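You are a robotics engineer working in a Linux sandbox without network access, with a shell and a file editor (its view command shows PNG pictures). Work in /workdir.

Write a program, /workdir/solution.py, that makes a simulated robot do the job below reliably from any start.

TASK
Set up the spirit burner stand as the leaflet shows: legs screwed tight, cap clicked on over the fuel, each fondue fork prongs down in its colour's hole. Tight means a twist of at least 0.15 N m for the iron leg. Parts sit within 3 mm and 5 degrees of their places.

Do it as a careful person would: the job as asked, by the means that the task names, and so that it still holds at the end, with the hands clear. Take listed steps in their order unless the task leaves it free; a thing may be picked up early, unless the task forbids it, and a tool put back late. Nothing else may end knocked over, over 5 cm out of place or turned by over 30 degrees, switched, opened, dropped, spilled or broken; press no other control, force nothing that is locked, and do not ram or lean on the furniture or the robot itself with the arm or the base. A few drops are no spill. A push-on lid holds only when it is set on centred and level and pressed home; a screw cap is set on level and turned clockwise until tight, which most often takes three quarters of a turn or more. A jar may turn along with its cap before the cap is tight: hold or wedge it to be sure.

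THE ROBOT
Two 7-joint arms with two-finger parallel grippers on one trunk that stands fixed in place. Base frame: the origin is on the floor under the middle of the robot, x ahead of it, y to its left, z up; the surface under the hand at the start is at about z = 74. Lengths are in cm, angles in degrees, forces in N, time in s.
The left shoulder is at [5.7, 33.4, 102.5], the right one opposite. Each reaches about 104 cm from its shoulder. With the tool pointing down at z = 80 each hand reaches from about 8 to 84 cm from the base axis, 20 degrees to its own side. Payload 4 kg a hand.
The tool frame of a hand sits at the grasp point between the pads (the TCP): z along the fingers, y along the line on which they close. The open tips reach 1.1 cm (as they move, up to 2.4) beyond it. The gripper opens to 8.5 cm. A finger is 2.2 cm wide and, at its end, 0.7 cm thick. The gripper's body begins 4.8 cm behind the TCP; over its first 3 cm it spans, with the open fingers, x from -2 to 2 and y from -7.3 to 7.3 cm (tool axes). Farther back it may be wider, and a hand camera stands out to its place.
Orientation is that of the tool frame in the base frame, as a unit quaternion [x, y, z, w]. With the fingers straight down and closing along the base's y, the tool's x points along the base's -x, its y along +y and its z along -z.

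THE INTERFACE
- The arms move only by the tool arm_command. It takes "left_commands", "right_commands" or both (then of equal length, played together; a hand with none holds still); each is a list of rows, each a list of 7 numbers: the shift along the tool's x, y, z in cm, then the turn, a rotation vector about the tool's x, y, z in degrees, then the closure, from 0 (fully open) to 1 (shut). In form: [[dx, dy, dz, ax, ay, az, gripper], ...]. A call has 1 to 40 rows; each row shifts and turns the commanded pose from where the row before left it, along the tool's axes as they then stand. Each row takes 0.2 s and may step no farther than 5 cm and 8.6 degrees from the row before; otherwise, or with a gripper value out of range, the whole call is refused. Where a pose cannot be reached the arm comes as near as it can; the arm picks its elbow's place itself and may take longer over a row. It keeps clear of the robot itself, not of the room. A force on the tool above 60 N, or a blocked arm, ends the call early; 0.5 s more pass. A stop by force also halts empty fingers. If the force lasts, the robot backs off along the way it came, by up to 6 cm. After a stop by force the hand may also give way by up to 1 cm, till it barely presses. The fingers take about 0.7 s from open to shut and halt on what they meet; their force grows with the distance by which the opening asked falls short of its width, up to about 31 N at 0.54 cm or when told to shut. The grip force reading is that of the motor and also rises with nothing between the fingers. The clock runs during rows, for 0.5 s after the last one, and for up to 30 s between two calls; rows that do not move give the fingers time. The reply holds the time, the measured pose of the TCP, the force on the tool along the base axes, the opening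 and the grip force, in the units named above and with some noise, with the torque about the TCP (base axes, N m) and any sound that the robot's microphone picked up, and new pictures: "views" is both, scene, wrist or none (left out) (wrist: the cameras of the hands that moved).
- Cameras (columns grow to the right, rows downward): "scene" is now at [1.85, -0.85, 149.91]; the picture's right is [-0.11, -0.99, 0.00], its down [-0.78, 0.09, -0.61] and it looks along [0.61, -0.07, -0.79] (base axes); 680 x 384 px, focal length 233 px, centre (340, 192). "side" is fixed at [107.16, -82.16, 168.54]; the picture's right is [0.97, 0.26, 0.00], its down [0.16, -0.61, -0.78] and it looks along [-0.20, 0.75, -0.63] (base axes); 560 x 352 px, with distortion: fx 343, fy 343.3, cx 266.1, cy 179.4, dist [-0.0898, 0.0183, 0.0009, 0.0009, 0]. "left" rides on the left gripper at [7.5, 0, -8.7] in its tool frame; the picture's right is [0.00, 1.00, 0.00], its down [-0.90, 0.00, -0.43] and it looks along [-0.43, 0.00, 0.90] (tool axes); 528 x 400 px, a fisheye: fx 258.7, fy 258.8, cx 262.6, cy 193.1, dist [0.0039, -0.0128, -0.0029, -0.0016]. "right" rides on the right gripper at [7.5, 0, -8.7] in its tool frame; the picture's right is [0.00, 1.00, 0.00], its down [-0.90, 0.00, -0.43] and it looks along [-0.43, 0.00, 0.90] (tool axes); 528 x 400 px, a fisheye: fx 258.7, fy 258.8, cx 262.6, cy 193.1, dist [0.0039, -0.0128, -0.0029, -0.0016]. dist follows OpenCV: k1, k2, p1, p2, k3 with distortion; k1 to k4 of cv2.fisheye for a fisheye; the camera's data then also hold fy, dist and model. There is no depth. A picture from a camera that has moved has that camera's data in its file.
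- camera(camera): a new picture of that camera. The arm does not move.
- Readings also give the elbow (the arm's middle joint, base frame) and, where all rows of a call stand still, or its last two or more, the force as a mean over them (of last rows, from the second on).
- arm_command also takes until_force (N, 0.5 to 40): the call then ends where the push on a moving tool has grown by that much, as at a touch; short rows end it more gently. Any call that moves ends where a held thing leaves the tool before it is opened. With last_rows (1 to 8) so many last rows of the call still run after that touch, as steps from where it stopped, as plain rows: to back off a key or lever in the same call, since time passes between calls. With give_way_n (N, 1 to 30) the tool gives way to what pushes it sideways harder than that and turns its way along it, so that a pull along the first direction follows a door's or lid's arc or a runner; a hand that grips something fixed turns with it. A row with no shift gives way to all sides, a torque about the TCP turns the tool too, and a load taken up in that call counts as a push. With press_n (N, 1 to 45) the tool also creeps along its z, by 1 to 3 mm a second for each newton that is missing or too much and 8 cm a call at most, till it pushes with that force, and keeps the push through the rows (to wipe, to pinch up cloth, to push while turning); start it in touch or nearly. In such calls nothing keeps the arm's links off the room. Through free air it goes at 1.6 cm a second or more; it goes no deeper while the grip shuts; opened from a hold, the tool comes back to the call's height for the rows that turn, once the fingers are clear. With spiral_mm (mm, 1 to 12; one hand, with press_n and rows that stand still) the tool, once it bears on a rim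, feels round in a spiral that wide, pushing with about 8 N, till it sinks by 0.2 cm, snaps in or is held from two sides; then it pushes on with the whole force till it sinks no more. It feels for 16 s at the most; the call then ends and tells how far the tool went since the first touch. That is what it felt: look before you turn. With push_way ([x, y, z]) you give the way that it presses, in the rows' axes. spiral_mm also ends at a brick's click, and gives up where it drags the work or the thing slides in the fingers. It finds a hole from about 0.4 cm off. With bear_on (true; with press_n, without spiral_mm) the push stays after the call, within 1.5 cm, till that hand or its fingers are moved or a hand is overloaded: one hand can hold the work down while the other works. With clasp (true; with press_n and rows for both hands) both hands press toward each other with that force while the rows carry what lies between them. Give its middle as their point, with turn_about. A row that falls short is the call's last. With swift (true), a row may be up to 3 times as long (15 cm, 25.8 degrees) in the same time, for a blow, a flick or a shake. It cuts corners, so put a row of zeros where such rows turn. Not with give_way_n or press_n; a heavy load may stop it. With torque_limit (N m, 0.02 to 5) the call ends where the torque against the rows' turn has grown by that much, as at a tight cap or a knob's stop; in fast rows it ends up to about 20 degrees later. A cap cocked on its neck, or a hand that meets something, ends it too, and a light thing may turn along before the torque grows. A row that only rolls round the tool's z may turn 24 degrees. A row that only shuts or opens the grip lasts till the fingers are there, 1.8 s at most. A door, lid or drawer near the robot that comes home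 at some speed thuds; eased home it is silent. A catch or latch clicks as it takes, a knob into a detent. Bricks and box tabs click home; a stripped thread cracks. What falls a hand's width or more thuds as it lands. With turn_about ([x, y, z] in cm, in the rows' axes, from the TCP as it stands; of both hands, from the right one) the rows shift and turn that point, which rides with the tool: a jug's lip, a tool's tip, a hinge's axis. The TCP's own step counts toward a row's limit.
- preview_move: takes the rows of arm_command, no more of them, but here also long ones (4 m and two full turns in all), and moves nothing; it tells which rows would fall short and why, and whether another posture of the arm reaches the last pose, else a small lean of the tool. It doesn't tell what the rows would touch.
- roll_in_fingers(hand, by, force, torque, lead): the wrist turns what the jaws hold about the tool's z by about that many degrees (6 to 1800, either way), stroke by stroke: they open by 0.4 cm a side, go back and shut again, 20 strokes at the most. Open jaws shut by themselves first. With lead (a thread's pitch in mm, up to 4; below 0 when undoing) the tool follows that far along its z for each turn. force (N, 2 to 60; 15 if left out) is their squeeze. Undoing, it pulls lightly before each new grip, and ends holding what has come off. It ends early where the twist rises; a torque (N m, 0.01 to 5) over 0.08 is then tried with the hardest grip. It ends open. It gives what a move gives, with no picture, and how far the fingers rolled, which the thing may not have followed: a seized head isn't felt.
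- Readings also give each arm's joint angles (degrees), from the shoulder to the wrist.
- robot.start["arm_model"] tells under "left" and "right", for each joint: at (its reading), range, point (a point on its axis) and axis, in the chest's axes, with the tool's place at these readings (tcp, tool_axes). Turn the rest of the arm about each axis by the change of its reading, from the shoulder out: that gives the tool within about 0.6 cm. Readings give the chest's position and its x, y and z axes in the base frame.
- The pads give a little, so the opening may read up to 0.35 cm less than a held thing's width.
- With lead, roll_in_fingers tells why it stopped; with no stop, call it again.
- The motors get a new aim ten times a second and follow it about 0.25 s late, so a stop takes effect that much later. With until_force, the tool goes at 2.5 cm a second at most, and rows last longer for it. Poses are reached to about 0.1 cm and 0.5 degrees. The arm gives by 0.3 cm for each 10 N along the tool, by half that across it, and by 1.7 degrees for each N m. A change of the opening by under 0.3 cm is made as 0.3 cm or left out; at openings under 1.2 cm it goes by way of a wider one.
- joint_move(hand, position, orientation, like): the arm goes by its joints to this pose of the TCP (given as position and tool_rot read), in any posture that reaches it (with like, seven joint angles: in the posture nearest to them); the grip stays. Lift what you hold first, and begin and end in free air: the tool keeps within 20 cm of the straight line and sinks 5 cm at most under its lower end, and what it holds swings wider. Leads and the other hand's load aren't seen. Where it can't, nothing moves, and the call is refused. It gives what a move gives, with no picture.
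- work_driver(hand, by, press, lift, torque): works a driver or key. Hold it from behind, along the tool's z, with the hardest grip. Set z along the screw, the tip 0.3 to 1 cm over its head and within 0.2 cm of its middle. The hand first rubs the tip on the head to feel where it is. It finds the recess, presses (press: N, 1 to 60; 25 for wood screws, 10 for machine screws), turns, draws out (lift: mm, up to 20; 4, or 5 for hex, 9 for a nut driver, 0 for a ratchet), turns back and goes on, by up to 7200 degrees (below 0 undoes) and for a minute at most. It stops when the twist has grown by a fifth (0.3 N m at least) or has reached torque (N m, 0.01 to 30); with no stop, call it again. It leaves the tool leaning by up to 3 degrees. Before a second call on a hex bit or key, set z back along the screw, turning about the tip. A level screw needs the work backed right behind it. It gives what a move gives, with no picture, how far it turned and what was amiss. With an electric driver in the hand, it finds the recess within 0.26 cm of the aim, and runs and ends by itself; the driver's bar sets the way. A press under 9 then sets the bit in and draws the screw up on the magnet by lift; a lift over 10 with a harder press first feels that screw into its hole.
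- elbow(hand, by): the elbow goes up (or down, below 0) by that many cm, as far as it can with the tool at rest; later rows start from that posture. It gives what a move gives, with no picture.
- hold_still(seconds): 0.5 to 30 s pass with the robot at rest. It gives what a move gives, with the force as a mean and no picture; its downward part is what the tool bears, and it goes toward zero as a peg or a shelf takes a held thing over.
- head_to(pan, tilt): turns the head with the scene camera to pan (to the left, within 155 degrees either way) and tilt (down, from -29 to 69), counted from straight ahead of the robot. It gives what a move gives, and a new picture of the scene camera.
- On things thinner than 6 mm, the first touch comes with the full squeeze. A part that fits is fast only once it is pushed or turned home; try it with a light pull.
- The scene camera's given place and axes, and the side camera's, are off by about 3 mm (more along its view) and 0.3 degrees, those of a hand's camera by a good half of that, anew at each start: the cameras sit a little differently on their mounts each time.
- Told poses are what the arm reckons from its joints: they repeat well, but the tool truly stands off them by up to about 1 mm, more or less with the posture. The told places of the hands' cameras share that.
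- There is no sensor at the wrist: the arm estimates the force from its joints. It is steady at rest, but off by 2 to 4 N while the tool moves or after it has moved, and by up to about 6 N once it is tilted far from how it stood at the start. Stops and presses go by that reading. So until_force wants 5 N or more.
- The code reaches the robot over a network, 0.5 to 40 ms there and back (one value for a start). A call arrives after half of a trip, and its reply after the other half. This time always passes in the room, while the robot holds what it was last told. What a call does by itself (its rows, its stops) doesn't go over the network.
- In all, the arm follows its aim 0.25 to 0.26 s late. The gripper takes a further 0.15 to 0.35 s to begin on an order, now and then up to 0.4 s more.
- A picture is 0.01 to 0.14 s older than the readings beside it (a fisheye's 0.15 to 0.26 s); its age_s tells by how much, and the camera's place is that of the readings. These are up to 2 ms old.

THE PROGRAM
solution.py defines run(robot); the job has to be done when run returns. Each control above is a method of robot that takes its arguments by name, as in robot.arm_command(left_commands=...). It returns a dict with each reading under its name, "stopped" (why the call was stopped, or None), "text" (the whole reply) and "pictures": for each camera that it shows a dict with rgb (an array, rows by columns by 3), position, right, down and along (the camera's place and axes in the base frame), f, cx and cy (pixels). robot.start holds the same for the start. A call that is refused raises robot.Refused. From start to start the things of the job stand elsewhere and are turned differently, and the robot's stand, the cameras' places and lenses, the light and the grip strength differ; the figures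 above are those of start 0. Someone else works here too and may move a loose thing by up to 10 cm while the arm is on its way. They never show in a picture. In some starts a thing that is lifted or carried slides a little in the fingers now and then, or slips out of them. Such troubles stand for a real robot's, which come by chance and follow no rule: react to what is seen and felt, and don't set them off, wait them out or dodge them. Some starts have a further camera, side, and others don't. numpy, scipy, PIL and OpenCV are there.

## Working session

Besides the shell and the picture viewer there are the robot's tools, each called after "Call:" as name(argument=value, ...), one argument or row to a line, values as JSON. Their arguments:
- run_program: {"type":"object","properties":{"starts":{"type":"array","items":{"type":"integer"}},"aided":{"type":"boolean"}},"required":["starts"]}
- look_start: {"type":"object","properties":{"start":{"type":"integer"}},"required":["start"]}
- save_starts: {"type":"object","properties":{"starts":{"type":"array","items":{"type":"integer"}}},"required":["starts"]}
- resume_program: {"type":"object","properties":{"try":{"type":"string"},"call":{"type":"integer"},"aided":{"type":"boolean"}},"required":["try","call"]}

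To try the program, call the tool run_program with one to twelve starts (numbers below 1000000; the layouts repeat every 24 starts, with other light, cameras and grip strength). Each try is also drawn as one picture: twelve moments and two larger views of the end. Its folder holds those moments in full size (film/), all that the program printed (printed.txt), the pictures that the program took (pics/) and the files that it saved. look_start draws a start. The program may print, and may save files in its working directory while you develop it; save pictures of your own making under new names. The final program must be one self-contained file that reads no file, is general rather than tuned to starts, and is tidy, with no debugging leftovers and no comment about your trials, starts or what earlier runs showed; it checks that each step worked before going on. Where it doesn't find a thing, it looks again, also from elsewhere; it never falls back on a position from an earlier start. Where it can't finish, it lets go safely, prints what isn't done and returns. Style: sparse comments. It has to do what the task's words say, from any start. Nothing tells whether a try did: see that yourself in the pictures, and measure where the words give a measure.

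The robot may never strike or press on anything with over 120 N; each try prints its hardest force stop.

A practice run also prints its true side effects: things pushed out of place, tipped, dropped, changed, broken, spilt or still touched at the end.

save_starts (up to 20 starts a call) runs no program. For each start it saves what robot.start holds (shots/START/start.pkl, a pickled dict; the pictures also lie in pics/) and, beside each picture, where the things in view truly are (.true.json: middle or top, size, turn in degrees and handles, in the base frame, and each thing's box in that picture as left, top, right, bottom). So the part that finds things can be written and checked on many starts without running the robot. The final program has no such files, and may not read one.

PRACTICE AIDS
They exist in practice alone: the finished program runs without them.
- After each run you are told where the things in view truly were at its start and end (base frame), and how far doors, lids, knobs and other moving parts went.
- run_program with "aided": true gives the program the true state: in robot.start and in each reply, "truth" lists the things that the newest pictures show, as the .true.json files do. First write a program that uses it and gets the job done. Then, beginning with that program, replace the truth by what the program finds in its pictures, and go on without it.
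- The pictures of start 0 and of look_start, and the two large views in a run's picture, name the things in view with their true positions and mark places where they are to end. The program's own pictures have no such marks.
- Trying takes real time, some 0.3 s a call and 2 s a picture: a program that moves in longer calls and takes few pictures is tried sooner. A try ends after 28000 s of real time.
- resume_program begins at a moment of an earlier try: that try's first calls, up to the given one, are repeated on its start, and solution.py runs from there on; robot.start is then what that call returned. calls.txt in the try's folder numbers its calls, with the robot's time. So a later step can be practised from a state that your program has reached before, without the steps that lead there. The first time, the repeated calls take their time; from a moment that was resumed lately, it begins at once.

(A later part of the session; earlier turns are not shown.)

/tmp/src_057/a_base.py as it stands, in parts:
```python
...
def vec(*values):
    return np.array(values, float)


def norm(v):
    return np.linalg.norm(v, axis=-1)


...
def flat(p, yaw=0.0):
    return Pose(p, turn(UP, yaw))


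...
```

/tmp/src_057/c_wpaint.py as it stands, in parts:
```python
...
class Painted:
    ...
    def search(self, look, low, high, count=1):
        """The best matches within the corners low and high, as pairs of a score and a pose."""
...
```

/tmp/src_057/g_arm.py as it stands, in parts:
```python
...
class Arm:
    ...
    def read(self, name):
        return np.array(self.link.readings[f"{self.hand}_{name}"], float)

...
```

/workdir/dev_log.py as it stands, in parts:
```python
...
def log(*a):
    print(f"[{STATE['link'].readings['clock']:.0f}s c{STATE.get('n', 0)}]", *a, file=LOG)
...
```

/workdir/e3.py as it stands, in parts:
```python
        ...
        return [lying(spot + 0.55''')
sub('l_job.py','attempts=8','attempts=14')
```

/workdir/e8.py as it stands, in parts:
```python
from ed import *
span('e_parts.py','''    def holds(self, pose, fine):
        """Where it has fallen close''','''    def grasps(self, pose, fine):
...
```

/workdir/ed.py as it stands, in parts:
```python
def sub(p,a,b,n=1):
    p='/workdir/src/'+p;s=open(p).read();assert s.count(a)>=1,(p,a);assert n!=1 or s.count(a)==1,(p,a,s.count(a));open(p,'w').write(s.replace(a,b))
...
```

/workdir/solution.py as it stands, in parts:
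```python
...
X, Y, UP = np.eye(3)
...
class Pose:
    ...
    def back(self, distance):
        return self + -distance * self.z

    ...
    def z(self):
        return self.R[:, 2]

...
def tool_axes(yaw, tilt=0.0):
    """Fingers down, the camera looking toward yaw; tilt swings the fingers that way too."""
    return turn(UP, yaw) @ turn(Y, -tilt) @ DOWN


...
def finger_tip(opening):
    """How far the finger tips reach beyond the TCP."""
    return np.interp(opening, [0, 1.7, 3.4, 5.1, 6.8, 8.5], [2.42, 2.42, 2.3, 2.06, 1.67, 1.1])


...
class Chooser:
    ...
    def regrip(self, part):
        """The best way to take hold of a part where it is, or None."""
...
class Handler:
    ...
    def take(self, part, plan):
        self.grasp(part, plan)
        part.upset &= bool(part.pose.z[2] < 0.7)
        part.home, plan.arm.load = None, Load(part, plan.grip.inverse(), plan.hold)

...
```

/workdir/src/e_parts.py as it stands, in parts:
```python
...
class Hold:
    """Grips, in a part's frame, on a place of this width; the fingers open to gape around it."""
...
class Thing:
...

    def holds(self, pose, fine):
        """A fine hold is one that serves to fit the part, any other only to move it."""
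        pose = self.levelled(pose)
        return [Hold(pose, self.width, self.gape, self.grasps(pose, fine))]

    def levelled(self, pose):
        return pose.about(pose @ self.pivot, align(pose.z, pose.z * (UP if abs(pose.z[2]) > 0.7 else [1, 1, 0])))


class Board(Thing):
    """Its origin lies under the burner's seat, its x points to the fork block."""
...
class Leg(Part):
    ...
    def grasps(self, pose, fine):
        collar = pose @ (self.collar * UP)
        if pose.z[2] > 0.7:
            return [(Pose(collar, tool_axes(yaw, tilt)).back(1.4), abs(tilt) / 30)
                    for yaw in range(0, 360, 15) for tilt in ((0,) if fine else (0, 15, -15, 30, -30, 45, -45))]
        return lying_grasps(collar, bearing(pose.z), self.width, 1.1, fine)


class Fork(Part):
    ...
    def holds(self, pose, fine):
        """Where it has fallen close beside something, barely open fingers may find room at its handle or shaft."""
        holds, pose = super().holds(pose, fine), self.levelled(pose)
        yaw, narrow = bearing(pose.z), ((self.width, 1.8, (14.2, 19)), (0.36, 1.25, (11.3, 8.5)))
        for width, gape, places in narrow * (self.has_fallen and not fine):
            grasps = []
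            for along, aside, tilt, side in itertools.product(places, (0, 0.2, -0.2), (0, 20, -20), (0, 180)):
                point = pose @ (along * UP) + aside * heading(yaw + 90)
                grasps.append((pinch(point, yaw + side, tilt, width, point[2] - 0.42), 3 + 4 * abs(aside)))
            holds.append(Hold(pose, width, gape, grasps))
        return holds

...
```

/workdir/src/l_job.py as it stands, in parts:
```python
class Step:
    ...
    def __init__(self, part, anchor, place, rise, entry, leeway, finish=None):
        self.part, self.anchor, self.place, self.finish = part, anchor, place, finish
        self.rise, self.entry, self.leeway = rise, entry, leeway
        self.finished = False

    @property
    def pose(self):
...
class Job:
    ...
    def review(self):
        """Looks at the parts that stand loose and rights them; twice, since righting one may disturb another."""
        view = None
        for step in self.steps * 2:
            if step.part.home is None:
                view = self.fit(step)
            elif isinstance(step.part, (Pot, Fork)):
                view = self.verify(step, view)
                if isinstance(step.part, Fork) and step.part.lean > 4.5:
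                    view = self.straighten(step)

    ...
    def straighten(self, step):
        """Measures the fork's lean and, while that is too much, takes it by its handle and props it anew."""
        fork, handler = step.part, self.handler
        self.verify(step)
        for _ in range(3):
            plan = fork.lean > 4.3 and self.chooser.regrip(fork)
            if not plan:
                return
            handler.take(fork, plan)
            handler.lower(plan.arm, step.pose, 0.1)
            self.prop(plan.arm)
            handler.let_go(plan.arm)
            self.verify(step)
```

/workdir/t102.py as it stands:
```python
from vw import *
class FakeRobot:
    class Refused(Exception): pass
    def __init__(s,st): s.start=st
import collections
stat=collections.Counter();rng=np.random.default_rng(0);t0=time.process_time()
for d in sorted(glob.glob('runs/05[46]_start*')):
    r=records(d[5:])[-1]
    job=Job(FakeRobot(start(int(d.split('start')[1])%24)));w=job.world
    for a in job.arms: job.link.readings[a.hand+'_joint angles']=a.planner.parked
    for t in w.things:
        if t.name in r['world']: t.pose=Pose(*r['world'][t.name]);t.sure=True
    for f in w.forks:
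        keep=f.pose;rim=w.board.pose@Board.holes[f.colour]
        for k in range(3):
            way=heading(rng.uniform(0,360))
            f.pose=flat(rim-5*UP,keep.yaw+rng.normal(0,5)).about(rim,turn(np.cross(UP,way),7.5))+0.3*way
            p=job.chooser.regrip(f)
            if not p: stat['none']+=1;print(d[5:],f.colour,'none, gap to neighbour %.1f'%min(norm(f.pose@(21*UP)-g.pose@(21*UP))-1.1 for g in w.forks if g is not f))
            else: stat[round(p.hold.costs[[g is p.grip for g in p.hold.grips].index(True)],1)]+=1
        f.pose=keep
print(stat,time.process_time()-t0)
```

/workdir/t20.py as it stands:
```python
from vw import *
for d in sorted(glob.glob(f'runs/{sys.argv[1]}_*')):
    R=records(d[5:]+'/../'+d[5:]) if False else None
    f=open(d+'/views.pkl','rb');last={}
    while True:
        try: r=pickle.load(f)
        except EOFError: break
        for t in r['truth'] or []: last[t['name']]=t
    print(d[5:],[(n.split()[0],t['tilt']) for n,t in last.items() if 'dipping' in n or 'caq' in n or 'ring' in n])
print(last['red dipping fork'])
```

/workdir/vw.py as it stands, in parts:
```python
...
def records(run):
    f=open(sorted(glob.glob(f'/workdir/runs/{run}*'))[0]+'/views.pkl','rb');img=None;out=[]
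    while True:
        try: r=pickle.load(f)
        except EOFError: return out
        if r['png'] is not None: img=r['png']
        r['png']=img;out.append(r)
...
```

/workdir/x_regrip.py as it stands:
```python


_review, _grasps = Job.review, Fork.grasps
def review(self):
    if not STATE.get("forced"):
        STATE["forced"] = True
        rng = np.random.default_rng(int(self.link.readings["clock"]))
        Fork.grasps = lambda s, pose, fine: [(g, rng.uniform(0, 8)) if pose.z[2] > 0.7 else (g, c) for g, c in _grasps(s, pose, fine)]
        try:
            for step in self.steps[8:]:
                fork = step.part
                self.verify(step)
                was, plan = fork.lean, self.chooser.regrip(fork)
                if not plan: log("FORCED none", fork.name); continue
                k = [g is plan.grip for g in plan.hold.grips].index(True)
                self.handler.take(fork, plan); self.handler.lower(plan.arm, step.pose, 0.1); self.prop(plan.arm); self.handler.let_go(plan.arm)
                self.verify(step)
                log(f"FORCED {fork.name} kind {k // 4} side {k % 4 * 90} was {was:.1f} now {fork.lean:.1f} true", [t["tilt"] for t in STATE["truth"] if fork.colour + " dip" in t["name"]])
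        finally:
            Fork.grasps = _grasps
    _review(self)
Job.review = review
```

Call:
run_program(
  starts=[192,195,186,211,230,199,208,196,194,205,190,210],
  aided=true,
)

```text
start 192: the program ran to its end; ended at 1905 s after 1070 calls; force stops 0; side effects: none; picture: runs/059_start192/film.png
truly, at the start (base frame, cm): fondue board middle [65.8, 8.7, 77.5], turned -96.0 degrees; burner cup middle [77.0, -15.5, 75.2], turned -16.0 degrees; fuel tin middle [90.0, -22.5, 75.4], turned 110.0 degrees; pot ring middle [46.1, 37.5, 74.7], turned -126.0 degrees; small caquelon middle [80.3, 46.0, 77.4], turned -80.0 degrees; red dipping fork middle [58.4, -13.8, 76.1], turned -99.0 degrees; yellow dipping fork middle [57.7, -17.9, 76.1], turned -99.0 degrees; green dipping fork middle [57.0, -22.1, 76.1], turned -99.0 degrees; blue dipping fork middle [56.4, -26.2, 76.1], turned -99.0 degrees; iron leg middle [39.8, 18.7, 75.3], turned 48.0 degrees; iron leg middle [51.1, 5.3, 75.3], turned -99.0 degrees; iron leg middle [83.4, 14.3, 75.3], turned 69.0 degrees; burner cap middle [71.7, -33.8, 75.1], turned 92.0 degrees; fork rest middle [55.4, -19.7, 75.0], turned -99.0 degrees
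truly, at the end (base frame, cm): fondue board middle [64.8, 10.1, 77.5], turned -95.0 degrees; burner cup middle [65.1, 13.9, 77.2], turned -7.0 degrees; fuel tin middle [65.2, 13.9, 77.8], turned -108.0 degrees; pot ring middle [65.1, 13.8, 85.3], turned -95.0 degrees; small caquelon middle [62.6, 16.2, 88.9], turned 135.0 degrees; red dipping fork middle [57.6, 0.5, 87.0], turned 116.0 degrees; yellow dipping fork middle [61.6, -1.1, 87.0], turned -19.0 degrees; green dipping fork middle [66.6, -1.0, 87.0], turned -20.0 degrees; blue dipping fork middle [69.4, -1.0, 87.0], turned -4.0 degrees; iron leg middle [61.4, 8.6, 80.7], turned 76.0 degrees; iron leg middle [71.5, 13.3, 80.7], turned -131.0 degrees; iron leg middle [62.4, 19.6, 80.7], turned 80.0 degrees; burner cap middle [65.1, 13.9, 78.5], turned 69.0 degrees
end 1905 s, cpu 49 s, calls 1070

start 195: the program ran to its end; ended at 1609 s after 895 calls; force stops 0; side effects: none; picture: runs/059_start195/film.png
truly, at the start (base frame, cm): fondue board middle [56.3, 2.9, 77.5], turned 8.0 degrees; burner cup middle [78.4, -37.2, 75.2], turned 92.0 degrees; fuel tin middle [79.6, -16.5, 75.4], turned 102.0 degrees; pot ring middle [58.3, 41.0, 74.7], turned -94.0 degrees; small caquelon middle [81.5, 40.7, 77.4], turned -45.0 degrees; red dipping fork middle [53.4, -14.6, 76.1], turned -81.0 degrees; yellow dipping fork middle [54.0, -18.8, 76.1], turned -81.0 degrees; green dipping fork middle [54.7, -22.9, 76.1], turned -81.0 degrees; blue dipping fork middle [55.4, -27.0, 76.1], turned -81.0 degrees; iron leg middle [45.1, 19.1, 75.3], turned 104.0 degrees; iron leg middle [38.7, 22.7, 75.3], turned -70.0 degrees; iron leg middle [57.3, 21.3, 75.3], turned 48.0 degrees; burner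 cap middle [58.7, -43.9, 75.1], turned -179.0 degrees; fork rest middle [52.4, -21.1, 75.0], turned -81.0 degrees
truly, at the end (base frame, cm): fondue board middle [56.2, 3.0, 77.5], turned 7.0 degrees; burner cup middle [52.5, 2.6, 77.2], turned 174.0 degrees; fuel tin middle [52.4, 2.7, 77.8], turned -174.0 degrees; pot ring middle [52.6, 2.6, 85.3], turned -113.0 degrees; small caquelon middle [50.6, -0.4, 88.9], turned -123.0 degrees; red dipping fork middle [68.3, -1.2, 87.0], turned 112.0 degrees; yellow dipping fork middle [68.0, 1.9, 87.0], turned 36.0 degrees; green dipping fork middle [67.0, 6.8, 87.0], turned 38.0 degrees; blue dipping fork middle [65.8, 10.9, 87.0], turned 38.0 degrees; iron leg middle [58.4, 0.1, 80.7], turned 159.0 degrees; iron leg middle [51.7, 8.9, 80.7], turned 40.0 degrees; iron leg middle [47.4, -1.4, 80.7], turned 56.0 degrees; burner cap middle [52.5, 2.6, 78.5], turned -126.0 degrees
end 1609 s, cpu 50 s, calls 895

start 186: the program ran to its end; ended at 1958 s after 1133 calls; force stops 0; side effects: none; picture: runs/059_start186/film.png
truly, at the start (base frame, cm): fondue board middle [53.8, -2.4, 77.5], turned 128.0 degrees; burner cup middle [74.8, -45.2, 75.2], turned -95.0 degrees; fuel tin middle [87.6, -35.7, 75.4], turned -123.0 degrees; pot ring middle [57.3, 39.5, 74.7], turned 27.0 degrees; small caquelon middle [83.0, 40.4, 77.4], turned -19.0 degrees; red dipping fork middle [65.8, -23.1, 76.1], turned -89.0 degrees; yellow dipping fork middle [65.9, -27.3, 76.1], turned -89.0 degrees; green dipping fork middle [66.0, -31.5, 76.1], turned -89.0 degrees; blue dipping fork middle [66.0, -35.7, 76.1], turned -89.0 degrees; iron leg middle [76.3, 17.4, 75.3], turned 109.0 degrees; iron leg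 middle [61.0, 18.9, 75.3], turned -168.0 degrees; iron leg middle [76.8, -4.0, 75.3], turned 35.0 degrees; burner cap middle [63.3, -43.5, 75.1], turned 65.0 degrees; fork rest middle [63.9, -29.4, 75.0], turned -89.0 degrees
truly, at the end (base frame, cm): fondue board middle [53.9, -2.2, 77.5], turned 127.0 degrees; burner cup middle [56.1, -5.3, 77.2], turned -62.0 degrees; fuel tin middle [56.2, -5.2, 77.8], turned -155.0 degrees; pot ring middle [56.0, -5.3, 85.3], turned -113.0 degrees; small caquelon middle [59.5, -5.5, 88.9], turned -3.0 degrees; red dipping fork middle [51.9, 9.3, 87.0], turned -24.0 degrees; yellow dipping fork middle [48.4, 7.5, 87.0], turned 97.0 degrees; green dipping fork middle [45.7, 6.0, 87.0], turned 157.0 degrees; blue dipping fork middle [42.5, 3.5, 87.0], turned -173.0 degrees; iron leg middle [51.0, -9.1, 80.7], turned 110.0 degrees; iron leg middle [55.3, 1.1, 80.7], turned 177.0 degrees; iron leg middle [62.0, -7.8, 80.7], turned 112.0 degrees; burner cap middle [56.1, -5.3, 78.5], turned 102.0 degrees
108 s: the burner cup has moved
199 s: the fuel tin met something on the way down
384 s: the leg 1 slipped out of the fingers
end 1958 s, cpu 54 s, calls 1133

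start 211: the program ran to its end; ended at 1998 s after 1120 calls; force stops 0; side effects: none; picture: runs/059_start211/film.png
truly, at the start (base frame, cm): fondue board middle [61.6, -3.3, 77.5], turned 39.0 degrees; burner cup middle [48.4, 19.5, 75.2], turned -145.0 degrees; fuel tin middle [48.0, 30.5, 75.4], turned 8.0 degrees; pot ring middle [76.7, -44.7, 74.7], turned -46.0 degrees; small caquelon middle [50.1, -41.6, 77.4], turned 81.0 degrees; red dipping fork middle [67.3, 21.4, 76.1], turned 78.0 degrees; yellow dipping fork middle [68.2, 25.5, 76.1], turned 78.0 degrees; green dipping fork middle [69.0, 29.6, 76.1], turned 78.0 degrees; blue dipping fork middle [69.8, 33.7, 76.1], turned 78.0 degrees; iron leg middle [84.1, -10.3, 75.3], turned 33.0 degrees; iron leg middle [69.6, -25.3, 75.3], turned -44.0 degrees; iron leg middle [51.4, -23.6, 78.7], turned 77.0 degrees; burner cap middle [38.4, 26.8, 75.1], turned -165.0 degrees; leaflet middle [33.2, -3.5, 87.3], turned 91.0 degrees; fork rest middle [70.5, 27.1, 75.0], turned 78.0 degrees
truly, at the end (base frame, cm): fondue board middle [61.8, -3.5, 77.5], turned 37.0 degrees; burner cup middle [58.9, -5.7, 77.2], turned -152.0 degrees; fuel tin middle [58.9, -5.7, 77.8], turned -12.0 degrees; pot ring middle [58.9, -5.8, 85.3], turned 37.0 degrees; small caquelon middle [58.7, -9.3, 88.9], turned -92.0 degrees; red dipping fork middle [74.2, -1.1, 87.0], turned 67.0 degrees; yellow dipping fork middle [71.2, 2.1, 87.0], turned 12.0 degrees; green dipping fork middle [69.9, 4.3, 87.0], turned 15.0 degrees; blue dipping fork middle [66.5, 7.1, 87.0], turned 7.0 degrees; iron leg middle [65.2, -4.9, 80.7], turned 82.0 degrees; iron leg middle [55.0, -0.6, 80.7], turned -37.0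 degrees; iron leg middle [56.4, -11.6, 80.7], turned 88.0 degrees; burner cap middle [58.9, -5.7, 78.5], turned 155.0 degrees
240 s: the burner cap has moved
end 1998 s, cpu 49 s, calls 1120

start 230: the program ran to its end; ended at 2395 s after 1419 calls; force stops 0; side effects: none; picture: runs/059_start230/film.png
truly, at the start (base frame, cm): fondue board middle [52.4, 1.9, 77.5], turned -82.0 degrees; burner cup middle [74.9, -7.6, 75.2], turned -117.0 degrees; fuel tin middle [71.6, -20.1, 75.4], turned -73.0 degrees; pot ring middle [47.4, 36.9, 74.7], turned -154.0 degrees; small caquelon middle [83.0, 41.2, 77.4], turned -87.0 degrees; red dipping fork middle [55.6, -18.4, 76.1], turned -99.0 degrees; yellow dipping fork middle [55.0, -22.6, 76.1], turned -99.0 degrees; green dipping fork middle [54.3, -26.7, 76.1], turned -99.0 degrees; blue dipping fork middle [53.7, -30.9, 76.1], turned -99.0 degrees; iron leg middle [39.2, 21.9, 75.3], turned -29.0 degrees; iron leg middle [67.9, 13.9, 75.3], turned -102.0 degrees; iron leg middle [70.5, 3.4, 75.3], turned 25.0 degrees; burner cap middle [79.6, -33.4, 75.1], turned -138.0 degrees; fork rest middle [52.7, -24.3, 75.0], turned -99.0 degrees
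truly, at the end (base frame, cm): fondue board middle [50.9, 1.0, 77.5], turned -90.0 degrees; burner cup middle [50.9, 4.7, 77.2], turned -58.0 degrees; fuel tin middle [50.9, 4.7, 77.8], turned -57.0 degrees; pot ring middle [50.9, 4.7, 85.3], turned -90.0 degrees; small caquelon middle [48.4, 6.8, 88.9], turned 140.0 degrees; red dipping fork middle [45.5, -10.1, 87.0], turned 60.0 degrees; yellow dipping fork middle [48.4, -10.2, 87.0], turned -45.0 degrees; green dipping fork middle [51.9, -9.7, 87.0], turned -67.0 degrees; blue dipping fork middle [56.5, -10.7, 86.9], turned -18.0 degrees; iron leg middle [47.6, 10.3, 80.7], turned 50.0 degrees; iron leg middle [57.3, 4.8, 80.7], turned -102.0 degrees; iron leg middle [47.7, -0.8, 80.7], turned 86.0 degrees; burner cap middle [50.9, 4.7, 78.5], turned -46.0 degrees
817 s: the leg 3 has slid too far to be screwed in
1794 s: the fingers missed the green fork
1896 s: the fingers missed the green fork
1965 s: the fingers missed the green fork
2004 s: the fingers missed the green fork
2043 s: the fingers missed the green fork
2073 s: the fingers missed the green fork
2114 s: the fingers missed the green fork
2153 s: the fingers missed the green fork
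2184 s: the fingers missed the green fork
2229 s: the fingers missed the green fork
2267 s: the fingers missed the green fork
2309 s: the fingers missed the green fork
2341 s: the fingers missed the green fork
2386 s: the fingers missed the green fork
Not done: check the stand
end 2395 s, cpu 67 s, calls 1419

start 199: the program ran to its end; ended at 2142 s after 1219 calls; force stops 0; side effects: none; picture: runs/059_start199/film.png
truly, at the start (base frame, cm): fondue board middle [81.9, -9.1, 77.5], turned -12.0 degrees; burner cup middle [52.9, 8.9, 75.2], turned -4.0 degrees; fuel tin middle [46.2, 12.6, 75.4], turned -13.0 degrees; pot ring middle [66.2, -48.0, 74.7], turned -4.0 degrees; small caquelon middle [47.9, -47.5, 77.4], turned 95.0 degrees; red dipping fork middle [68.9, 8.5, 76.1], turned 83.0 degrees; yellow dipping fork middle [69.4, 12.6, 76.1], turned 83.0 degrees; green dipping fork middle [69.9, 16.8, 76.1], turned 83.0 degrees; blue dipping fork middle [70.5, 21.0, 76.1], turned 83.0 degrees; iron leg middle [58.3, -10.3, 75.3], turned 113.0 degrees; iron leg middle [54.7, -22.5, 75.3], turned 38.0 degrees; iron leg middle [68.3, -32.5, 75.3], turned 13.0 degrees; burner cap middle [50.3, 21.8, 75.1], turned -122.0 degrees; leaflet middle [35.0, -13.4, 87.3], turned 86.0 degrees; fork rest middle [71.6, 14.5, 75.0], turned 83.0 degrees
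truly, at the end (base frame, cm): fondue board middle [69.6, -8.0, 77.5], turned -7.0 degrees; burner cup middle [66.0, -7.6, 77.2], turned -21.0 degrees; fuel tin middle [65.9, -7.5, 77.8], turned -28.0 degrees; pot ring middle [65.9, -7.7, 85.3], turned 113.0 degrees; small caquelon middle [63.4, -10.3, 88.9], turned -137.0 degrees; red dipping fork middle [80.0, -14.6, 87.0], turned 143.0 degrees; yellow dipping fork middle [80.4, -11.8, 87.0], turned 36.0 degrees; green dipping fork middle [81.1, -7.3, 87.0], turned 83.0 degrees; blue dipping fork middle [80.5, -3.1, 87.0], turned 69.0 degrees; iron leg middle [60.0, -10.1, 80.7], turned 78.0 degrees; iron leg middle [66.7, -1.2, 80.7], turned -64.0 degrees; iron leg middle [71.0, -11.4, 80.7], turned 6.0 degrees; burner cap middle [66.0, -7.6, 78.5], turned -151.0 degrees
end 2142 s, cpu 60 s, calls 1219

start 208: the program ran to its end; ended at 1756 s after 995 calls; force stops 0; side effects: none; picture: runs/059_start208/film.png
truly, at the start (base frame, cm): fondue board middle [53.1, 0.7, 77.5], turned 97.0 degrees; burner cup middle [70.5, -10.2, 75.2], turned -39.0 degrees; fuel tin middle [83.6, -29.1, 75.4], turned -75.0 degrees; pot ring middle [45.7, 43.9, 74.7], turned 41.0 degrees; small caquelon middle [80.5, 40.0, 77.4], turned 173.0 degrees; red dipping fork middle [58.8, -19.0, 76.1], turned -86.0 degrees; yellow dipping fork middle [59.1, -23.2, 76.1], turned -86.0 degrees; green dipping fork middle [59.4, -27.4, 76.1], turned -86.0 degrees; blue dipping fork middle [59.6, -31.5, 76.1], turned -86.0 degrees; iron leg middle [57.0, 21.2, 75.3], turned 59.0 degrees; iron leg middle [71.3, 5.6, 75.3], turned 168.0 degrees; iron leg middle [39.0, 22.0, 75.3], turned 129.0 degrees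; burner cap middle [77.9, -42.5, 75.1], turned 26.0 degrees; fork rest middle [57.2, -25.4, 75.0], turned -86.0 degrees
truly, at the end (base frame, cm): fondue board middle [53.2, 0.7, 77.5], turned 96.0 degrees; burner cup middle [53.7, -3.0, 77.2], turned -32.0 degrees; fuel tin middle [53.6, -3.1, 77.8], turned 37.0 degrees; pot ring middle [53.6, -3.0, 85.3], turned 96.0 degrees; small caquelon middle [56.5, -5.1, 88.9], turned -34.0 degrees; red dipping fork middle [58.6, 12.5, 87.0], turned 126.0 degrees; yellow dipping fork middle [54.5, 12.0, 87.0], turned 127.0 degrees; green dipping fork middle [50.6, 11.6, 87.0], turned 127.0 degrees; blue dipping fork middle [46.6, 11.1, 87.0], turned 127.0 degrees; iron leg middle [47.3, -3.7, 80.7], turned 110.0 degrees; iron leg middle [57.5, -8.1, 80.7], turned 68.0 degrees; burner cap middle [53.7, -3.0, 78.5], turned 123.0 degrees
282 s: the leg 1 slipped out of the fingers
885 s: the leg 3 slipped out of the fingers
1106 s: the pot ring slipped out of the fingers
end 1756 s, cpu 46 s, calls 995

start 196: the program ran to its end; ended at 1671 s after 949 calls; force stops 0; side effects: none; picture: runs/059_start196/film.png
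truly, at the start (base frame, cm): fondue board middle [59.6, 3.6, 77.5], turned 99.0 degrees; burner cup middle [55.0, -43.0, 75.2], turned -16.0 degrees; fuel tin middle [76.5, -41.8, 75.4], turned -121.0 degrees; pot ring middle [42.6, 35.4, 74.7], turned -13.0 degrees; small caquelon middle [75.9, 34.2, 77.4], turned -88.0 degrees; red dipping fork middle [61.9, -17.4, 76.1], turned -83.0 degrees; yellow dipping fork middle [62.4, -21.6, 76.1], turned -83.0 degrees; green dipping fork middle [62.9, -25.8, 76.1], turned -83.0 degrees; blue dipping fork middle [63.4, -29.9, 76.1], turned -83.0 degrees; iron leg middle [31.8, 8.0, 75.3], turned 48.0 degrees; iron leg middle [57.6, 35.7, 75.3], turned -67.0 degrees; iron leg middle [76.9, 13.4, 75.3], turned 9.0 degrees; burner cap middle [82.4, -27.8, 75.1], turned 145.0 degrees; fork rest middle [60.6, -23.9, 75.0], turned -83.0 degrees
truly, at the end (base frame, cm): fondue board middle [59.9, 3.5, 77.5], turned 97.0 degrees; burner cup middle [60.3, -0.1, 77.2], turned 24.0 degrees; fuel tin middle [60.4, -0.2, 77.8], turned -85.0 degrees; pot ring middle [60.2, -0.2, 85.3], turned 97.0 degrees; small caquelon middle [63.2, -2.1, 88.9], turned -34.0 degrees; red dipping fork middle [64.1, 14.6, 87.0], turned 127.0 degrees; yellow dipping fork middle [60.8, 14.5, 87.0], turned 128.0 degrees; green dipping fork middle [57.2, 14.3, 87.0], turned 127.0 degrees; blue dipping fork middle [53.1, 14.0, 87.0], turned 142.0 degrees; iron leg middle [64.1, -5.3, 80.7], turned -123.0 degrees; iron leg middle [54.0, -0.9, 80.7], turned 60.0 degrees; iron leg middle [62.9, 5.7, 80.7], turned -159.0 degrees; burner cap middle [60.3, -0.1, 78.5], turned -132.0 degrees
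830 s: the leg 3 has slid too far to be screwed in
end 1671 s, cpu 47 s, calls 949

start 194: the program ran to its end; ended at 2052 s after 1196 calls; force stops 0; side effects: none; picture: runs/059_start194/film.png
truly, at the start (base frame, cm): fondue board middle [63.4, -2.4, 77.5], turned 91.0 degrees; burner cup middle [47.5, 2.6, 75.2], turned 8.0 degrees; fuel tin middle [44.1, 24.4, 75.4], turned -71.0 degrees; pot ring middle [76.3, -35.3, 74.7], turned 75.0 degrees; small caquelon middle [50.1, -42.6, 77.4], turned 84.0 degrees; red dipping fork middle [68.5, 18.2, 76.1], turned 73.0 degrees; yellow dipping fork middle [69.7, 22.2, 76.1], turned 73.0 degrees; green dipping fork middle [70.9, 26.2, 76.1], turned 73.0 degrees; blue dipping fork middle [72.1, 30.2, 76.1], turned 73.0 degrees; iron leg middle [78.1, -2.0, 75.3], turned -111.0 degrees; iron leg middle [82.0, -17.2, 75.3], turned -144.0 degrees; iron leg middle [69.1, -21.6, 75.3], turned 144.0 degrees; burner cap middle [57.2, 41.7, 75.1], turned -89.0 degrees; leaflet middle [32.6, -2.9, 87.3], turned 90.0 degrees
truly, at the end (base frame, cm): fondue board middle [63.9, -2.1, 77.5], turned 88.0 degrees; burner cup middle [63.8, -5.9, 77.2], turned 21.0 degrees; fuel tin middle [63.8, -5.9, 77.8], turned -66.0 degrees; pot ring middle [63.7, -5.8, 85.3], turned 88.0 degrees; small caquelon middle [66.5, -8.3, 88.9], turned -42.0 degrees; red dipping fork middle [70.4, 7.8, 87.0], turned 13.0 degrees; yellow dipping fork middle [66.7, 8.8, 87.0], turned 118.0 degrees; green dipping fork middle [61.8, 8.1, 87.0], turned 121.0 degrees; blue dipping fork middle [58.8, 9.1, 87.0], turned 118.0 degrees; iron leg middle [66.8, -11.5, 80.7], turned -99.0 degrees; iron leg middle [67.1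, -0.4, 80.7], turned -30.0 degrees; iron leg middle [57.3, -5.7, 80.7], turned -76.0 degrees; burner cap middle [63.8, -5.9, 78.5], turned -104.0 degrees
195 s: the fuel tin slipped out of the fingers
283 s: the burner cap has moved
836 s: the leg 3 has moved
1478 s: the green fork slipped out of the fingers
end 2052 s, cpu 77 s, calls 1196

start 205: the program ran to its end; ended at 2210 s after 1275 calls; force stops 0; side effects: none; picture: runs/059_start205/film.png
truly, at the start (base frame, cm): fondue board middle [62.5, -0.9, 77.5], turned 87.0 degrees; burner cup middle [41.2, 29.8, 75.2], turned 167.0 degrees; fuel tin middle [75.5, 40.8, 75.4], turned -117.0 degrees; pot ring middle [79.4, -40.6, 74.7], turned -67.0 degrees; small caquelon middle [41.5, -39.5, 77.4], turned 84.0 degrees; red dipping fork middle [68.3, 17.7, 76.1], turned 89.0 degrees; yellow dipping fork middle [68.4, 21.9, 76.1], turned 89.0 degrees; green dipping fork middle [68.4, 26.1, 76.1], turned 89.0 degrees; blue dipping fork middle [68.5, 30.3, 76.1], turned 89.0 degrees; iron leg middle [85.6, -4.9, 75.3], turned -52.0 degrees; iron leg middle [75.1, -24.1, 75.3], turned -135.0 degrees; iron leg middle [56.9, -24.0, 75.3], turned -12.0 degrees; burner cap middle [46.2, -2.2, 75.1], turned -125.0 degrees; leaflet middle [31.1, -4.5, 87.3], turned 90.0 degrees; fork rest middle [70.4, 24.0, 75.0], turned 89.0 degrees
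truly, at the end (base frame, cm): fondue board middle [62.5, -1.0, 77.5], turned 87.0 degrees; burner cup middle [62.3, -4.8, 77.2], turned 143.0 degrees; fuel tin middle [62.3, -4.8, 77.8], turned -167.0 degrees; pot ring middle [62.2, -4.7, 85.3], turned -33.0 degrees; small caquelon middle [64.6, -7.2, 88.9], turned -43.0 degrees; red dipping fork middle [69.3, 8.8, 87.0], turned 12.0 degrees; yellow dipping fork middle [65.3, 9.1, 87.0], turned 117.0 degrees; green dipping fork middle [60.9, 10.4, 87.0], turned 116.0 degrees; blue dipping fork middle [57.7, 10.4, 87.0], turned 116.0 degrees; iron leg middle [65.1, -10.4, 80.7], turned -69.0 degrees; iron leg middle [65.8, 0.6, 80.7], turned -89.0 degrees; iron leg middle [55.9, -4.3, 80.7], turned -60.0 degrees; burner cap middle [62.3, -4.8, 78.5], turned -147.0 degrees
324 s: the cap does not click
711 s: the leg 2 slipped out of the fingers
1236 s: the caquelon is not seen in its place
1480 s: the yellow fork slipped out of the fingers
end 2210 s, cpu 137 s, calls 1275

start 190: the program ran to its end; ended at 2003 s after 1138 calls; force stops 0; side effects: none; picture: runs/059_start190/film.png
truly, at the start (base frame, cm): fondue board middle [59.9, 4.0, 77.5], turned 89.0 degrees; burner cup middle [76.8, 17.6, 75.2], turned -137.0 degrees; fuel tin middle [76.6, -3.9, 75.4], turned 41.0 degrees; pot ring middle [61.4, 38.8, 74.7], turned -86.0 degrees; small caquelon middle [85.4, 44.6, 77.4], turned 123.0 degrees; red dipping fork middle [54.3, -19.4, 76.1], turned -112.0 degrees; yellow dipping fork middle [52.7, -23.3, 76.1], turned -112.0 degrees; green dipping fork middle [51.1, -27.1, 76.1], turned -112.0 degrees; blue dipping fork middle [49.5, -31.0, 76.1], turned -112.0 degrees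; iron leg middle [38.0, 19.5, 75.3], turned -150.0 degrees; iron leg middle [65.4, 24.0, 75.3], turned 173.0 degrees; iron leg middle [42.3, 7.9, 75.3], turned 116.0 degrees; burner cap middle [75.4, -38.4, 75.1], turned -9.0 degrees; fork rest middle [50.0, -24.4, 75.0], turned -112.0 degrees
truly, at the end (base frame, cm): fondue board middle [59.8, 4.0, 77.5], turned 89.0 degrees; burner cup middle [59.8, 0.3, 77.2], turned -155.0 degrees; fuel tin middle [59.9, 0.3, 77.8], turned 97.0 degrees; pot ring middle [59.7, 0.3, 85.3], turned -151.0 degrees; small caquelon middle [62.3, -2.0, 88.9], turned -41.0 degrees; red dipping fork middle [65.5, 14.4, 87.0], turned 119.0 degrees; yellow dipping fork middle [61.4, 15.1, 87.0], turned 119.0 degrees; green dipping fork middle [57.5, 15.3, 87.0], turned 134.0 degrees; blue dipping fork middle [54.5, 15.4, 87.0], turned 134.0 degrees; iron leg middle [53.4, 0.4, 80.7], turned -112.0 degrees; iron leg middle [63.1, 5.8, 80.7], turned -125.0 degrees; iron leg middle [62.9, -5.3, 80.7], turned 51.0 degrees; burner cap middle [59.8, 0.3, 78.5], turned 14.0 degrees
230 s: the burner cap slipped out of the fingers
577 s: the leg 2 slipped out of the fingers
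903 s: the leg 3 slipped out of the fingers
1048 s: the leg 3 slipped out of the fingers
end 2003 s, cpu 69 s, calls 1138

start 210: the program ran to its end; ended at 1591 s after 909 calls; force stops 0; side effects: none; picture: runs/059_start210/film.png
truly, at the start (base frame, cm): fondue board middle [53.8, -2.4, 77.5], turned 128.0 degrees; burner cup middle [74.8, -45.2, 75.2], turned -95.0 degrees; fuel tin middle [87.6, -35.7, 75.4], turned -123.0 degrees; pot ring middle [57.3, 39.5, 74.7], turned 27.0 degrees; small caquelon middle [83.0, 40.4, 77.4], turned -19.0 degrees; red dipping fork middle [65.8, -23.1, 76.1], turned -89.0 degrees; yellow dipping fork middle [65.9, -27.3, 76.1], turned -89.0 degrees; green dipping fork middle [66.0, -31.5, 76.1], turned -89.0 degrees; blue dipping fork middle [66.0, -35.7, 76.1], turned -89.0 degrees; iron leg middle [76.3, 17.4, 75.3], turned 109.0 degrees; iron leg middle [61.0, 18.9, 75.3], turned -168.0 degrees; iron leg middle [76.8, -4.0, 75.3], turned 35.0 degrees; burner cap middle [63.3, -43.5, 75.1], turned 65.0 degrees; fork rest middle [63.9, -29.4, 75.0], turned -89.0 degrees
truly, at the end (base frame, cm): fondue board middle [53.7, -2.4, 77.5], turned 128.0 degrees; burner cup middle [56.1, -5.3, 77.2], turned -41.0 degrees; fuel tin middle [56.1, -5.3, 77.8], turned -71.0 degrees; pot ring middle [56.0, -5.4, 85.3], turned -112.0 degrees; small caquelon middle [59.4, -5.5, 88.9], turned -2.0 degrees; red dipping fork middle [51.6, 9.2, 87.0], turned -22.0 degrees; yellow dipping fork middle [49.6, 7.4, 87.0], turned 96.0 degrees; green dipping fork middle [45.0, 5.1, 87.0], turned 159.0 degrees; blue dipping fork middle [41.9, 2.3, 87.0], turned -172.0 degrees; iron leg middle [51.0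, -9.3, 80.7], turned 68.0 degrees; iron leg middle [55.2, 1.0, 80.7], turned 86.0 degrees; iron leg middle [61.9, -7.8, 80.7], turned 80.0 degrees; burner cap middle [56.1, -5.3, 78.5], turned 101.0 degrees
246 s: the burner cap has moved
end 1591 s, cpu 45 s, calls 909
```

```bash
cd /workdir && grep -h FORCED runs/059_*/log.txt | sed 's/.*FORCED //; s/ fork//' | sort -k3,3n -k5,5n | awk '{printf "%s k%s s%s %s>%s %s | ", substr($1,1,1),$3,$5,$7,$9,$11} NR%4==0 {print ""}'; echo; python t20.py 059 | sed "s/('pot', 0), ('small', 0), //" | head -12; grep -n "green fork\|grasped\|!!\|FORCED" runs/059_start230/log.txt | sed -n '/FORCED red/,$p' | head -42 | cut -c1-140
```

```text
b k0 s0 4.8>3.2 [3] | n k s >  | n k s >  | n k s >  | 
n k s >  | n k s >  | n k s >  | r k0 s0 2.8>6.4 [6] | 
r k0 s0 4.5>4.5 [4] | b k0 s90 3.2>4.9 [5] | r k0 s90 2.6>4.1 [4] | r k0 s180 3.6>8.4 [6] | 
b k1 s0 3.7>4.9 [5] | r k1 s0 3.6>4.3 [3] | y k1 s0 1.6>3.6 [4] | g k1 s90 7.6>2.2 [3] | 
y k1 s90 5.2>3.7 [3] | y k1 s90 6.6>4.2 [4] | y k2 s0 3.0>0.7 [3] | y k2 s0 4.1>0.5 [0] | 
y k2 s0 4.2>2.7 [3] | y k2 s0 4.4>3.1 [2] | y k2 s0 6.3>6.4 [7] | b k2 s90 4.2>2.9 [3] | 
g k2 s90 2.3>3.0 [3] | g k2 s90 3.3>2.6 [3] | b k2 s270 7.0>4.5 [4] | r k2 s270 3.2>4.6 [5] | 
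b k3 s0 3.2>3.1 [3] | g k3 s0 3.3>2.8 [3] | g k3 s0 3.5>3.1 [3] | g k3 s0 6.0>2.5 [3] | 
g k3 s90 6.0>3.9 [4] | r k3 s90 3.4>3.2 [3] | b k3 s270 3.6>2.9 [3] | r k3 s270 3.1>4.7 [4] | 
g k4 s90 3.2>3.7 [3] | r k4 s90 4.3>3.6 [3] | g k4 s180 3.1>3.9 [3] | r k4 s180 2.8>2.7 [3] | 
r k4 s180 6.9>3.5 [3] | y k4 s180 3.0>3.1 [3] | y k4 s180 5.5>4.6 [4] | b k4 s270 3.4>2.3 [2] | 
b k5 s0 2.6>3.5 [3] | b k5 s180 4.4>2.4 [2] | b k5 s180 6.8>3.9 [3] | g k5 s270 1.8>5.8 [5] | 

059_start186 [('red', 4), ('yellow', 3), ('green', 5), ('blue', 4)]
059_start190 [('red', 3), ('yellow', 4), ('green', 4), ('blue', 4)]
059_start192 [('red', 4), ('yellow', 4), ('green', 4), ('blue', 2)]
059_start194 [('red', 4), ('yellow', 3), ('green', 4), ('blue', 4)]
059_start195 [('red', 4), ('yellow', 6), ('green', 3), ('blue', 3)]
059_start196 [('red', 3), ('yellow', 0), ('green', 3), ('blue', 3)]
059_start199 [('red', 4), ('yellow', 3), ('green', 3), ('blue', 3)]
059_start205 [('red', 3), ('yellow', 3), ('green', 3), ('blue', 3)]
059_start208 [('red', 3), ('yellow', 3), ('green', 3), ('blue', 3)]
059_start210 [('red', 3), ('yellow', 5), ('green', 3), ('blue', 3)]
059_start211 [('red', 4), ('yellow', 4), ('green', 5), ('blue', 4)]
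059_start230 [('red', 3), ('yellow', 3), ('green', 7), ('blue', 7)]
321:[1554s c883] FORCED red fork kind 4 side 180 was 6.9 now 3.5 true [3]
325:[1581s c897]   grasped 1.08
329:[1608s c914] FORCED yellow fork kind 4 side 180 was 3.0 now 3.1 true [3]
330:[1610s c917]   locate green fork True 0.81/144 at [55.63 -8.82 93.55] by [-0.19 -0.61  0.  ] 8.4deg
331:[1610s c917] DONE green fork [14.6   2.    2.06] -30.0 lean 1.8
332:[1610s c917] grasp green fork left cost 3.6 tilt 45 to [55.83 -8.31 76.06]
333:[1626s c928]   grasped 1.13
334:[1634s c934]   LOWERED green fork -0.04 off [0.04 0.06] F [0.4 1.2 2.2]
335:[1648s c945]   locate green fork True 0.87/142 at [55.22 -7.02 93.49] by [-0.56  1.21 -0.06] 7.4deg
336:[1648s c945] DONE green fork [14.97  1.89  2.08] -30.3 lean 5.8
337:[1648s c945] FORCED green fork kind 5 side 270 was 1.8 now 5.8 true [5]
341:[1678s c961]   grasped 1.08
345:[1695s c975] FORCED blue fork kind 5 side 0 was 2.6 now 3.5 true [3]
355:[1720s c991]   grasped 1.2
360:[1755s c1017]   grasped 1.25
364:[1776s c1036]   locate green fork True 0.67/142 at [51.5  -9.64 93.48] by [-1.45  0.1  -0.07] 7.5deg
365:[1776s c1036] DONE green fork [14.84  2.71  2.12] -29.7 lean 7.2
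366:[1778s c1039]   locate green fork True 0.75/142 at [51.46 -9.62 93.48] by [-1.48  0.12 -0.07] 7.8deg
367:[1778s c1039] DONE green fork [14.84  2.73  2.13] -29.8 lean 7.4
368:[1778s c1039] grasp green fork right cost 3.1 tilt 7 to [ 53.68 -10.08  76.13]
369:[1794s c1048] !! 1794 s: the fingers missed the green fork
377:[1819s c1066]   grasped 1.08
386:[1857s c1096]   grasped 1.13
390:[1878s c1114]   locate green fork True 0.68/142 at [51.38 -9.67 93.46] by [-1.59  0.08 -0.09] 7.6deg
391:[1878s c1114] DONE green fork [14.78  2.62  2.11] -29.7 lean 7.4
392:[1881s c1117]   locate green fork True 0.73/142 at [51.35 -9.68 93.46] by [-1.62  0.08 -0.09] 15.9deg
393:[1881s c1117] DONE green fork [14.8   2.55  2.1 ] -29.7 lean 7.2
394:[1881s c1117] grasp green fork right cost 3.6 tilt 7 to [ 53.52 -10.06  76.1 ]
395:[1896s c1126] !! 1896 s: the fingers missed the green fork
403:[1921s c1144]   grasped 1.13
409:[1941s c1162]   locate green fork True 0.90/143 at [51.32 -9.69 93.46] by [-1.62  0.03 -0.09] 10.3deg
410:[1941s c1162] DONE green fork [14.78  2.68  2.11] -29.6 lean 7.6
411:[1944s c1165]   locate green fork True 0.74/142 at [51.32 -9.76 93.46] by [-1.64  0.01 -0.09] 16.8deg
412:[1944s c1165] DONE green fork [14.76  2.57  2.1 ] -29.7 lean 7.3
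413:[1944s c1165] grasp green fork left cost 4.2 tilt 43 to [ 53.54 -10.02  76.1 ]
414:[1965s c1177] !! 1965 s: the fingers missed the green fork
421:[1973s c1183]   locate green fork True 0.83/144 at [51.24 -9.78 93.47] by [-1.66  0.04 -0.08] 9.7deg
422:[1973s c1183] DONE green fork [14.77  2.26  2.08] -29.7 lean 6.4
423:[1979s c1186]   locate green fork True 0.75/142 at [51.23 -9.71 93.46] by [-1.62 -0.04 -0.09] 13.7deg
424:[1979s c1186] DONE green fork [14.76  2.59  2.1 ] -29.7 lean 7.3
425:[1979s c1186] grasp green fork left cost 3.6 tilt 42 to [53.44 -9.93 76.1 ]
426:[2004s c1198] !! 2004 s: the fingers missed the green fork
```

```bash
cd /workdir && cat > t103.py <<'E'
from vw import *
import re
out=[]
for d in sorted(glob.glob(f'runs/{sys.argv[1]}_start*')):
    R=[r for r in records(d[5:]) if r['truth']];L=open(d+'/log.txt').read().split('\n')
    def at(n):
        T={}
        for r in R:
            if r['n']<=n:
                for t in r['truth']: T[t['name']]=t
        return T
    for i,l in enumerate(L):
        m=re.search(r'c(\d+)\] FORCED (\w+) fork kind (\d) side (\d+) was ([\d.]+) now ([\d.]+)',l)
        if not m: continue
        g=[x for x in L[:i] if ' grasp ' in x][-1];a,b=at(int(re.search(r'c(\d+)\]',g)[1])),at(int(m[1]))
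        op=[x for x in L[:i] if 'grasped' in x][-1].split()[-1]
        B=lambda T:flat(T['fondue board']['centre'],T['fondue board'].get('yaw',T['fondue board'].get('turn')))@vec(10.75,0,0)
        mv=norm(np.array(a['fondue board']['centre'])-b['fondue board']['centre'])
        nb=[(c[0],a[c+' dipping fork']['tilt'],b[c+' dipping fork']['tilt']) for c in Board.holes if c!=m[2] and abs(a[c+' dipping fork']['tilt']-b[c+' dipping fork']['tilt'])>1]
        out.append((m[3],int(m[4]),d[-3:],m[2][0],f'{m[5]}>{m[6]} op{op} board {mv:.1f} rack {norm(B(a)-B(b)):.1f}',nb))
for o in sorted(out): print(*o)
E
python t103.py 059 | tr -d "[]'(),"
```

```text
0 0 186 r 4.5>4.5 op1.08 board 0.0 rack 0.0 
0 0 196 b 4.8>3.2 op1.13 board 0.0 rack 0.0 
0 0 199 r 2.8>6.4 op1.07 board 0.0 rack 0.0 
0 90 211 b 3.2>4.9 op1.1 board 0.0 rack 0.0 
0 90 211 r 2.6>4.1 op1.1 board 0.0 rack 0.0 y 3 5
0 180 205 r 3.6>8.4 op1.11 board 0.0 rack 0.0 y 1 6 g 2 7
1 0 192 y 1.6>3.6 op1.08 board 0.0 rack 0.0 
1 0 205 b 3.7>4.9 op1.08 board 0.0 rack 0.0 
1 0 210 r 3.6>4.3 op1.13 board 0.0 rack 0.0 y 3 5
1 90 190 y 6.6>4.2 op1.12 board 0.0 rack 0.0 r 3 7 g 3 5
1 90 199 y 5.2>3.7 op1.32 board 1.1 rack 1.9 g 4 6
1 90 205 g 7.6>2.2 op1.11 board 0.0 rack 0.0 
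2 0 186 y 3.0>0.7 op1.12 board 0.0 rack 0.0 r 4 6
2 0 194 y 4.4>3.1 op1.07 board 0.0 rack 0.0 
2 0 195 y 6.3>6.4 op1.12 board 0.0 rack 0.0 
2 0 196 y 4.1>0.5 op1.13 board 0.4 rack 0.6 g 4 6
2 0 208 y 4.2>2.7 op1.07 board 0.0 rack 0.0 
2 90 192 g 2.3>3.0 op1.12 board 0.0 rack 0.0 
2 90 195 g 3.3>2.6 op1.12 board 0.0 rack 0.0 b 2 7
2 90 210 b 4.2>2.9 op1.07 board 0.0 rack 0.0 
2 270 194 b 7.0>4.5 op1.13 board 0.0 rack 0.0 g 3 5
2 270 195 r 3.2>4.6 op1.12 board 0.0 rack 0.0 y 3 7
3 0 186 g 3.5>3.1 op1.12 board 0.0 rack 0.0 
3 0 196 g 6.0>2.5 op1.13 board 0.0 rack 0.0 
3 0 208 b 3.2>3.1 op1.07 board 0.0 rack 0.0 
3 0 208 g 3.3>2.8 op1.07 board 0.0 rack 0.0 
3 90 190 g 6.0>3.9 op1.12 board 0.0 rack 0.0 
3 90 196 r 3.4>3.2 op1.13 board 0.0 rack 0.0 
3 270 186 b 3.6>2.9 op1.12 board 0.0 rack 0.0 
3 270 208 r 3.1>4.7 op1.11 board 0.0 rack 0.0 
4 90 192 r 4.3>3.6 op1.12 board 0.0 rack 0.0 
4 90 210 g 3.2>3.7 op1.13 board 0.0 rack 0.0 
4 180 190 r 2.8>2.7 op1.08 board 0.0 rack 0.0 y 3 7
4 180 194 g 3.1>3.9 op1.07 board 0.0 rack 0.0 b 3 7
4 180 211 y 5.5>4.6 op1.29 board 0.3 rack 0.7 g 3 5
4 180 230 r 6.9>3.5 op1.08 board 0.0 rack 0.0 
4 180 230 y 3.0>3.1 op1.08 board 0.0 rack 0.0 
4 270 192 b 3.4>2.3 op1.08 board 0.0 rack 0.0 
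5 0 230 b 2.6>3.5 op1.08 board 0.0 rack 0.0 
5 180 195 b 6.8>3.9 op1.12 board 0.0 rack 0.0 
5 180 199 b 4.4>2.4 op1.07 board 0.0 rack 0.0 
5 270 230 g 1.8>5.8 op1.13 board 0.0 rack 0.0 y 3 7
```

```bash
cd /workdir && python - <<'E'
from ed import *
sub('e_parts.py','''        if pose.z[2] > 0.7:
            return [(Pose(point + rise * UP, tool_axes(pose.yaw + side, tilt)).back(finger_tip(self.width) - 0.7),
                     rise / 4 + 1.5 * (side % 180 > 0))
                    for rise, tilt in ((0, 45), (4.4, 45), (4.4, 25), (4.4, 0), (4.4, -25), (4.4, -45))
                    for side in range(0, 360, 90)]
''','')
sub('e_parts.py','''        holds, pose = super().holds(pose, fine), self.levelled(pose)
''','''        if pose.z[2] > 0.7:
            return [self.upright_hold(self.levelled(pose))]
        holds, pose = super().holds(pose, fine), self.levelled(pose)
''')
sub('e_parts.py','''    def holds(self, pose, fine):
        """Where it has fallen close''','''    def upright_hold(self, pose):
        """Best from above at the handle's end, which jolts the rack least; it may be caught across its corners."""
        ways = (20.2, 0, 0), (15.8, 45, 1.5), (20.2, 22, 2.5), (20.2, -22, 2.5), (20.2, 45, 3.5), (20.2, -45, 3.5)
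        grasps = [(Pose(pose @ (along * UP), tool_axes(pose.yaw + side, tilt)).back(1.7), cost + (side % 180 > 0))
                  for along, tilt, cost in ways for side in range(0, 360, 90)]
        return Hold(pose, 1.25, self.gape, grasps)

    def holds(self, pose, fine):
        """Where it has fallen close''')
sub('l_job.py','''        self.finished = False

    @property''','''        self.finished, self.regrips = False, 0

    @property''')
sub('l_job.py','''rights them; twice, since righting one may disturb another."""
        view = None
        for step in self.steps * 2:''','''rights them, in rounds, as righting one may disturb another."""
        view = None
        for step in self.steps * 3:''')
sub('l_job.py','''        for _ in range(3):
            plan = fork.lean > 4.3 and self.chooser.regrip(fork)
            if not plan:
                return
            handler.take(fork, plan)
''','''        while fork.lean > 4.3 and step.regrips < 4:
            plan = self.chooser.regrip(fork)
            if not plan:
                return
            step.regrips += 1
            handler.take(fork, plan)
''')
E
python t102.py | tail -1; sed -i 's/^        Fork.grasps = lambda.*$/        pass/' x_regrip.py; ./mk.sh && cat x_regrip.py >> solution.py && awk 'length>120' src/*.py; sed -n '/def review/,/def click/p' src/l_job.py
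```

```text
Counter({np.float64(0.0): 130, np.float64(1.0): 47, np.float64(2.5): 43, 'none': 28, np.float64(1.5): 21, np.float64(3.5): 18, np.float64(4.5): 1}) 10.697102699
    def review(self):
        """Looks at the parts that stand loose and rights them, in rounds, as righting one may disturb another."""
        view = None
        for step in self.steps * 3:
            if step.part.home is None:
                view = self.fit(step)
            elif isinstance(step.part, (Pot, Fork)):
                view = self.verify(step, view)
                if isinstance(step.part, Fork) and step.part.lean > 4.5:
                    view = self.straighten(step)

    def click(self, arm):
```

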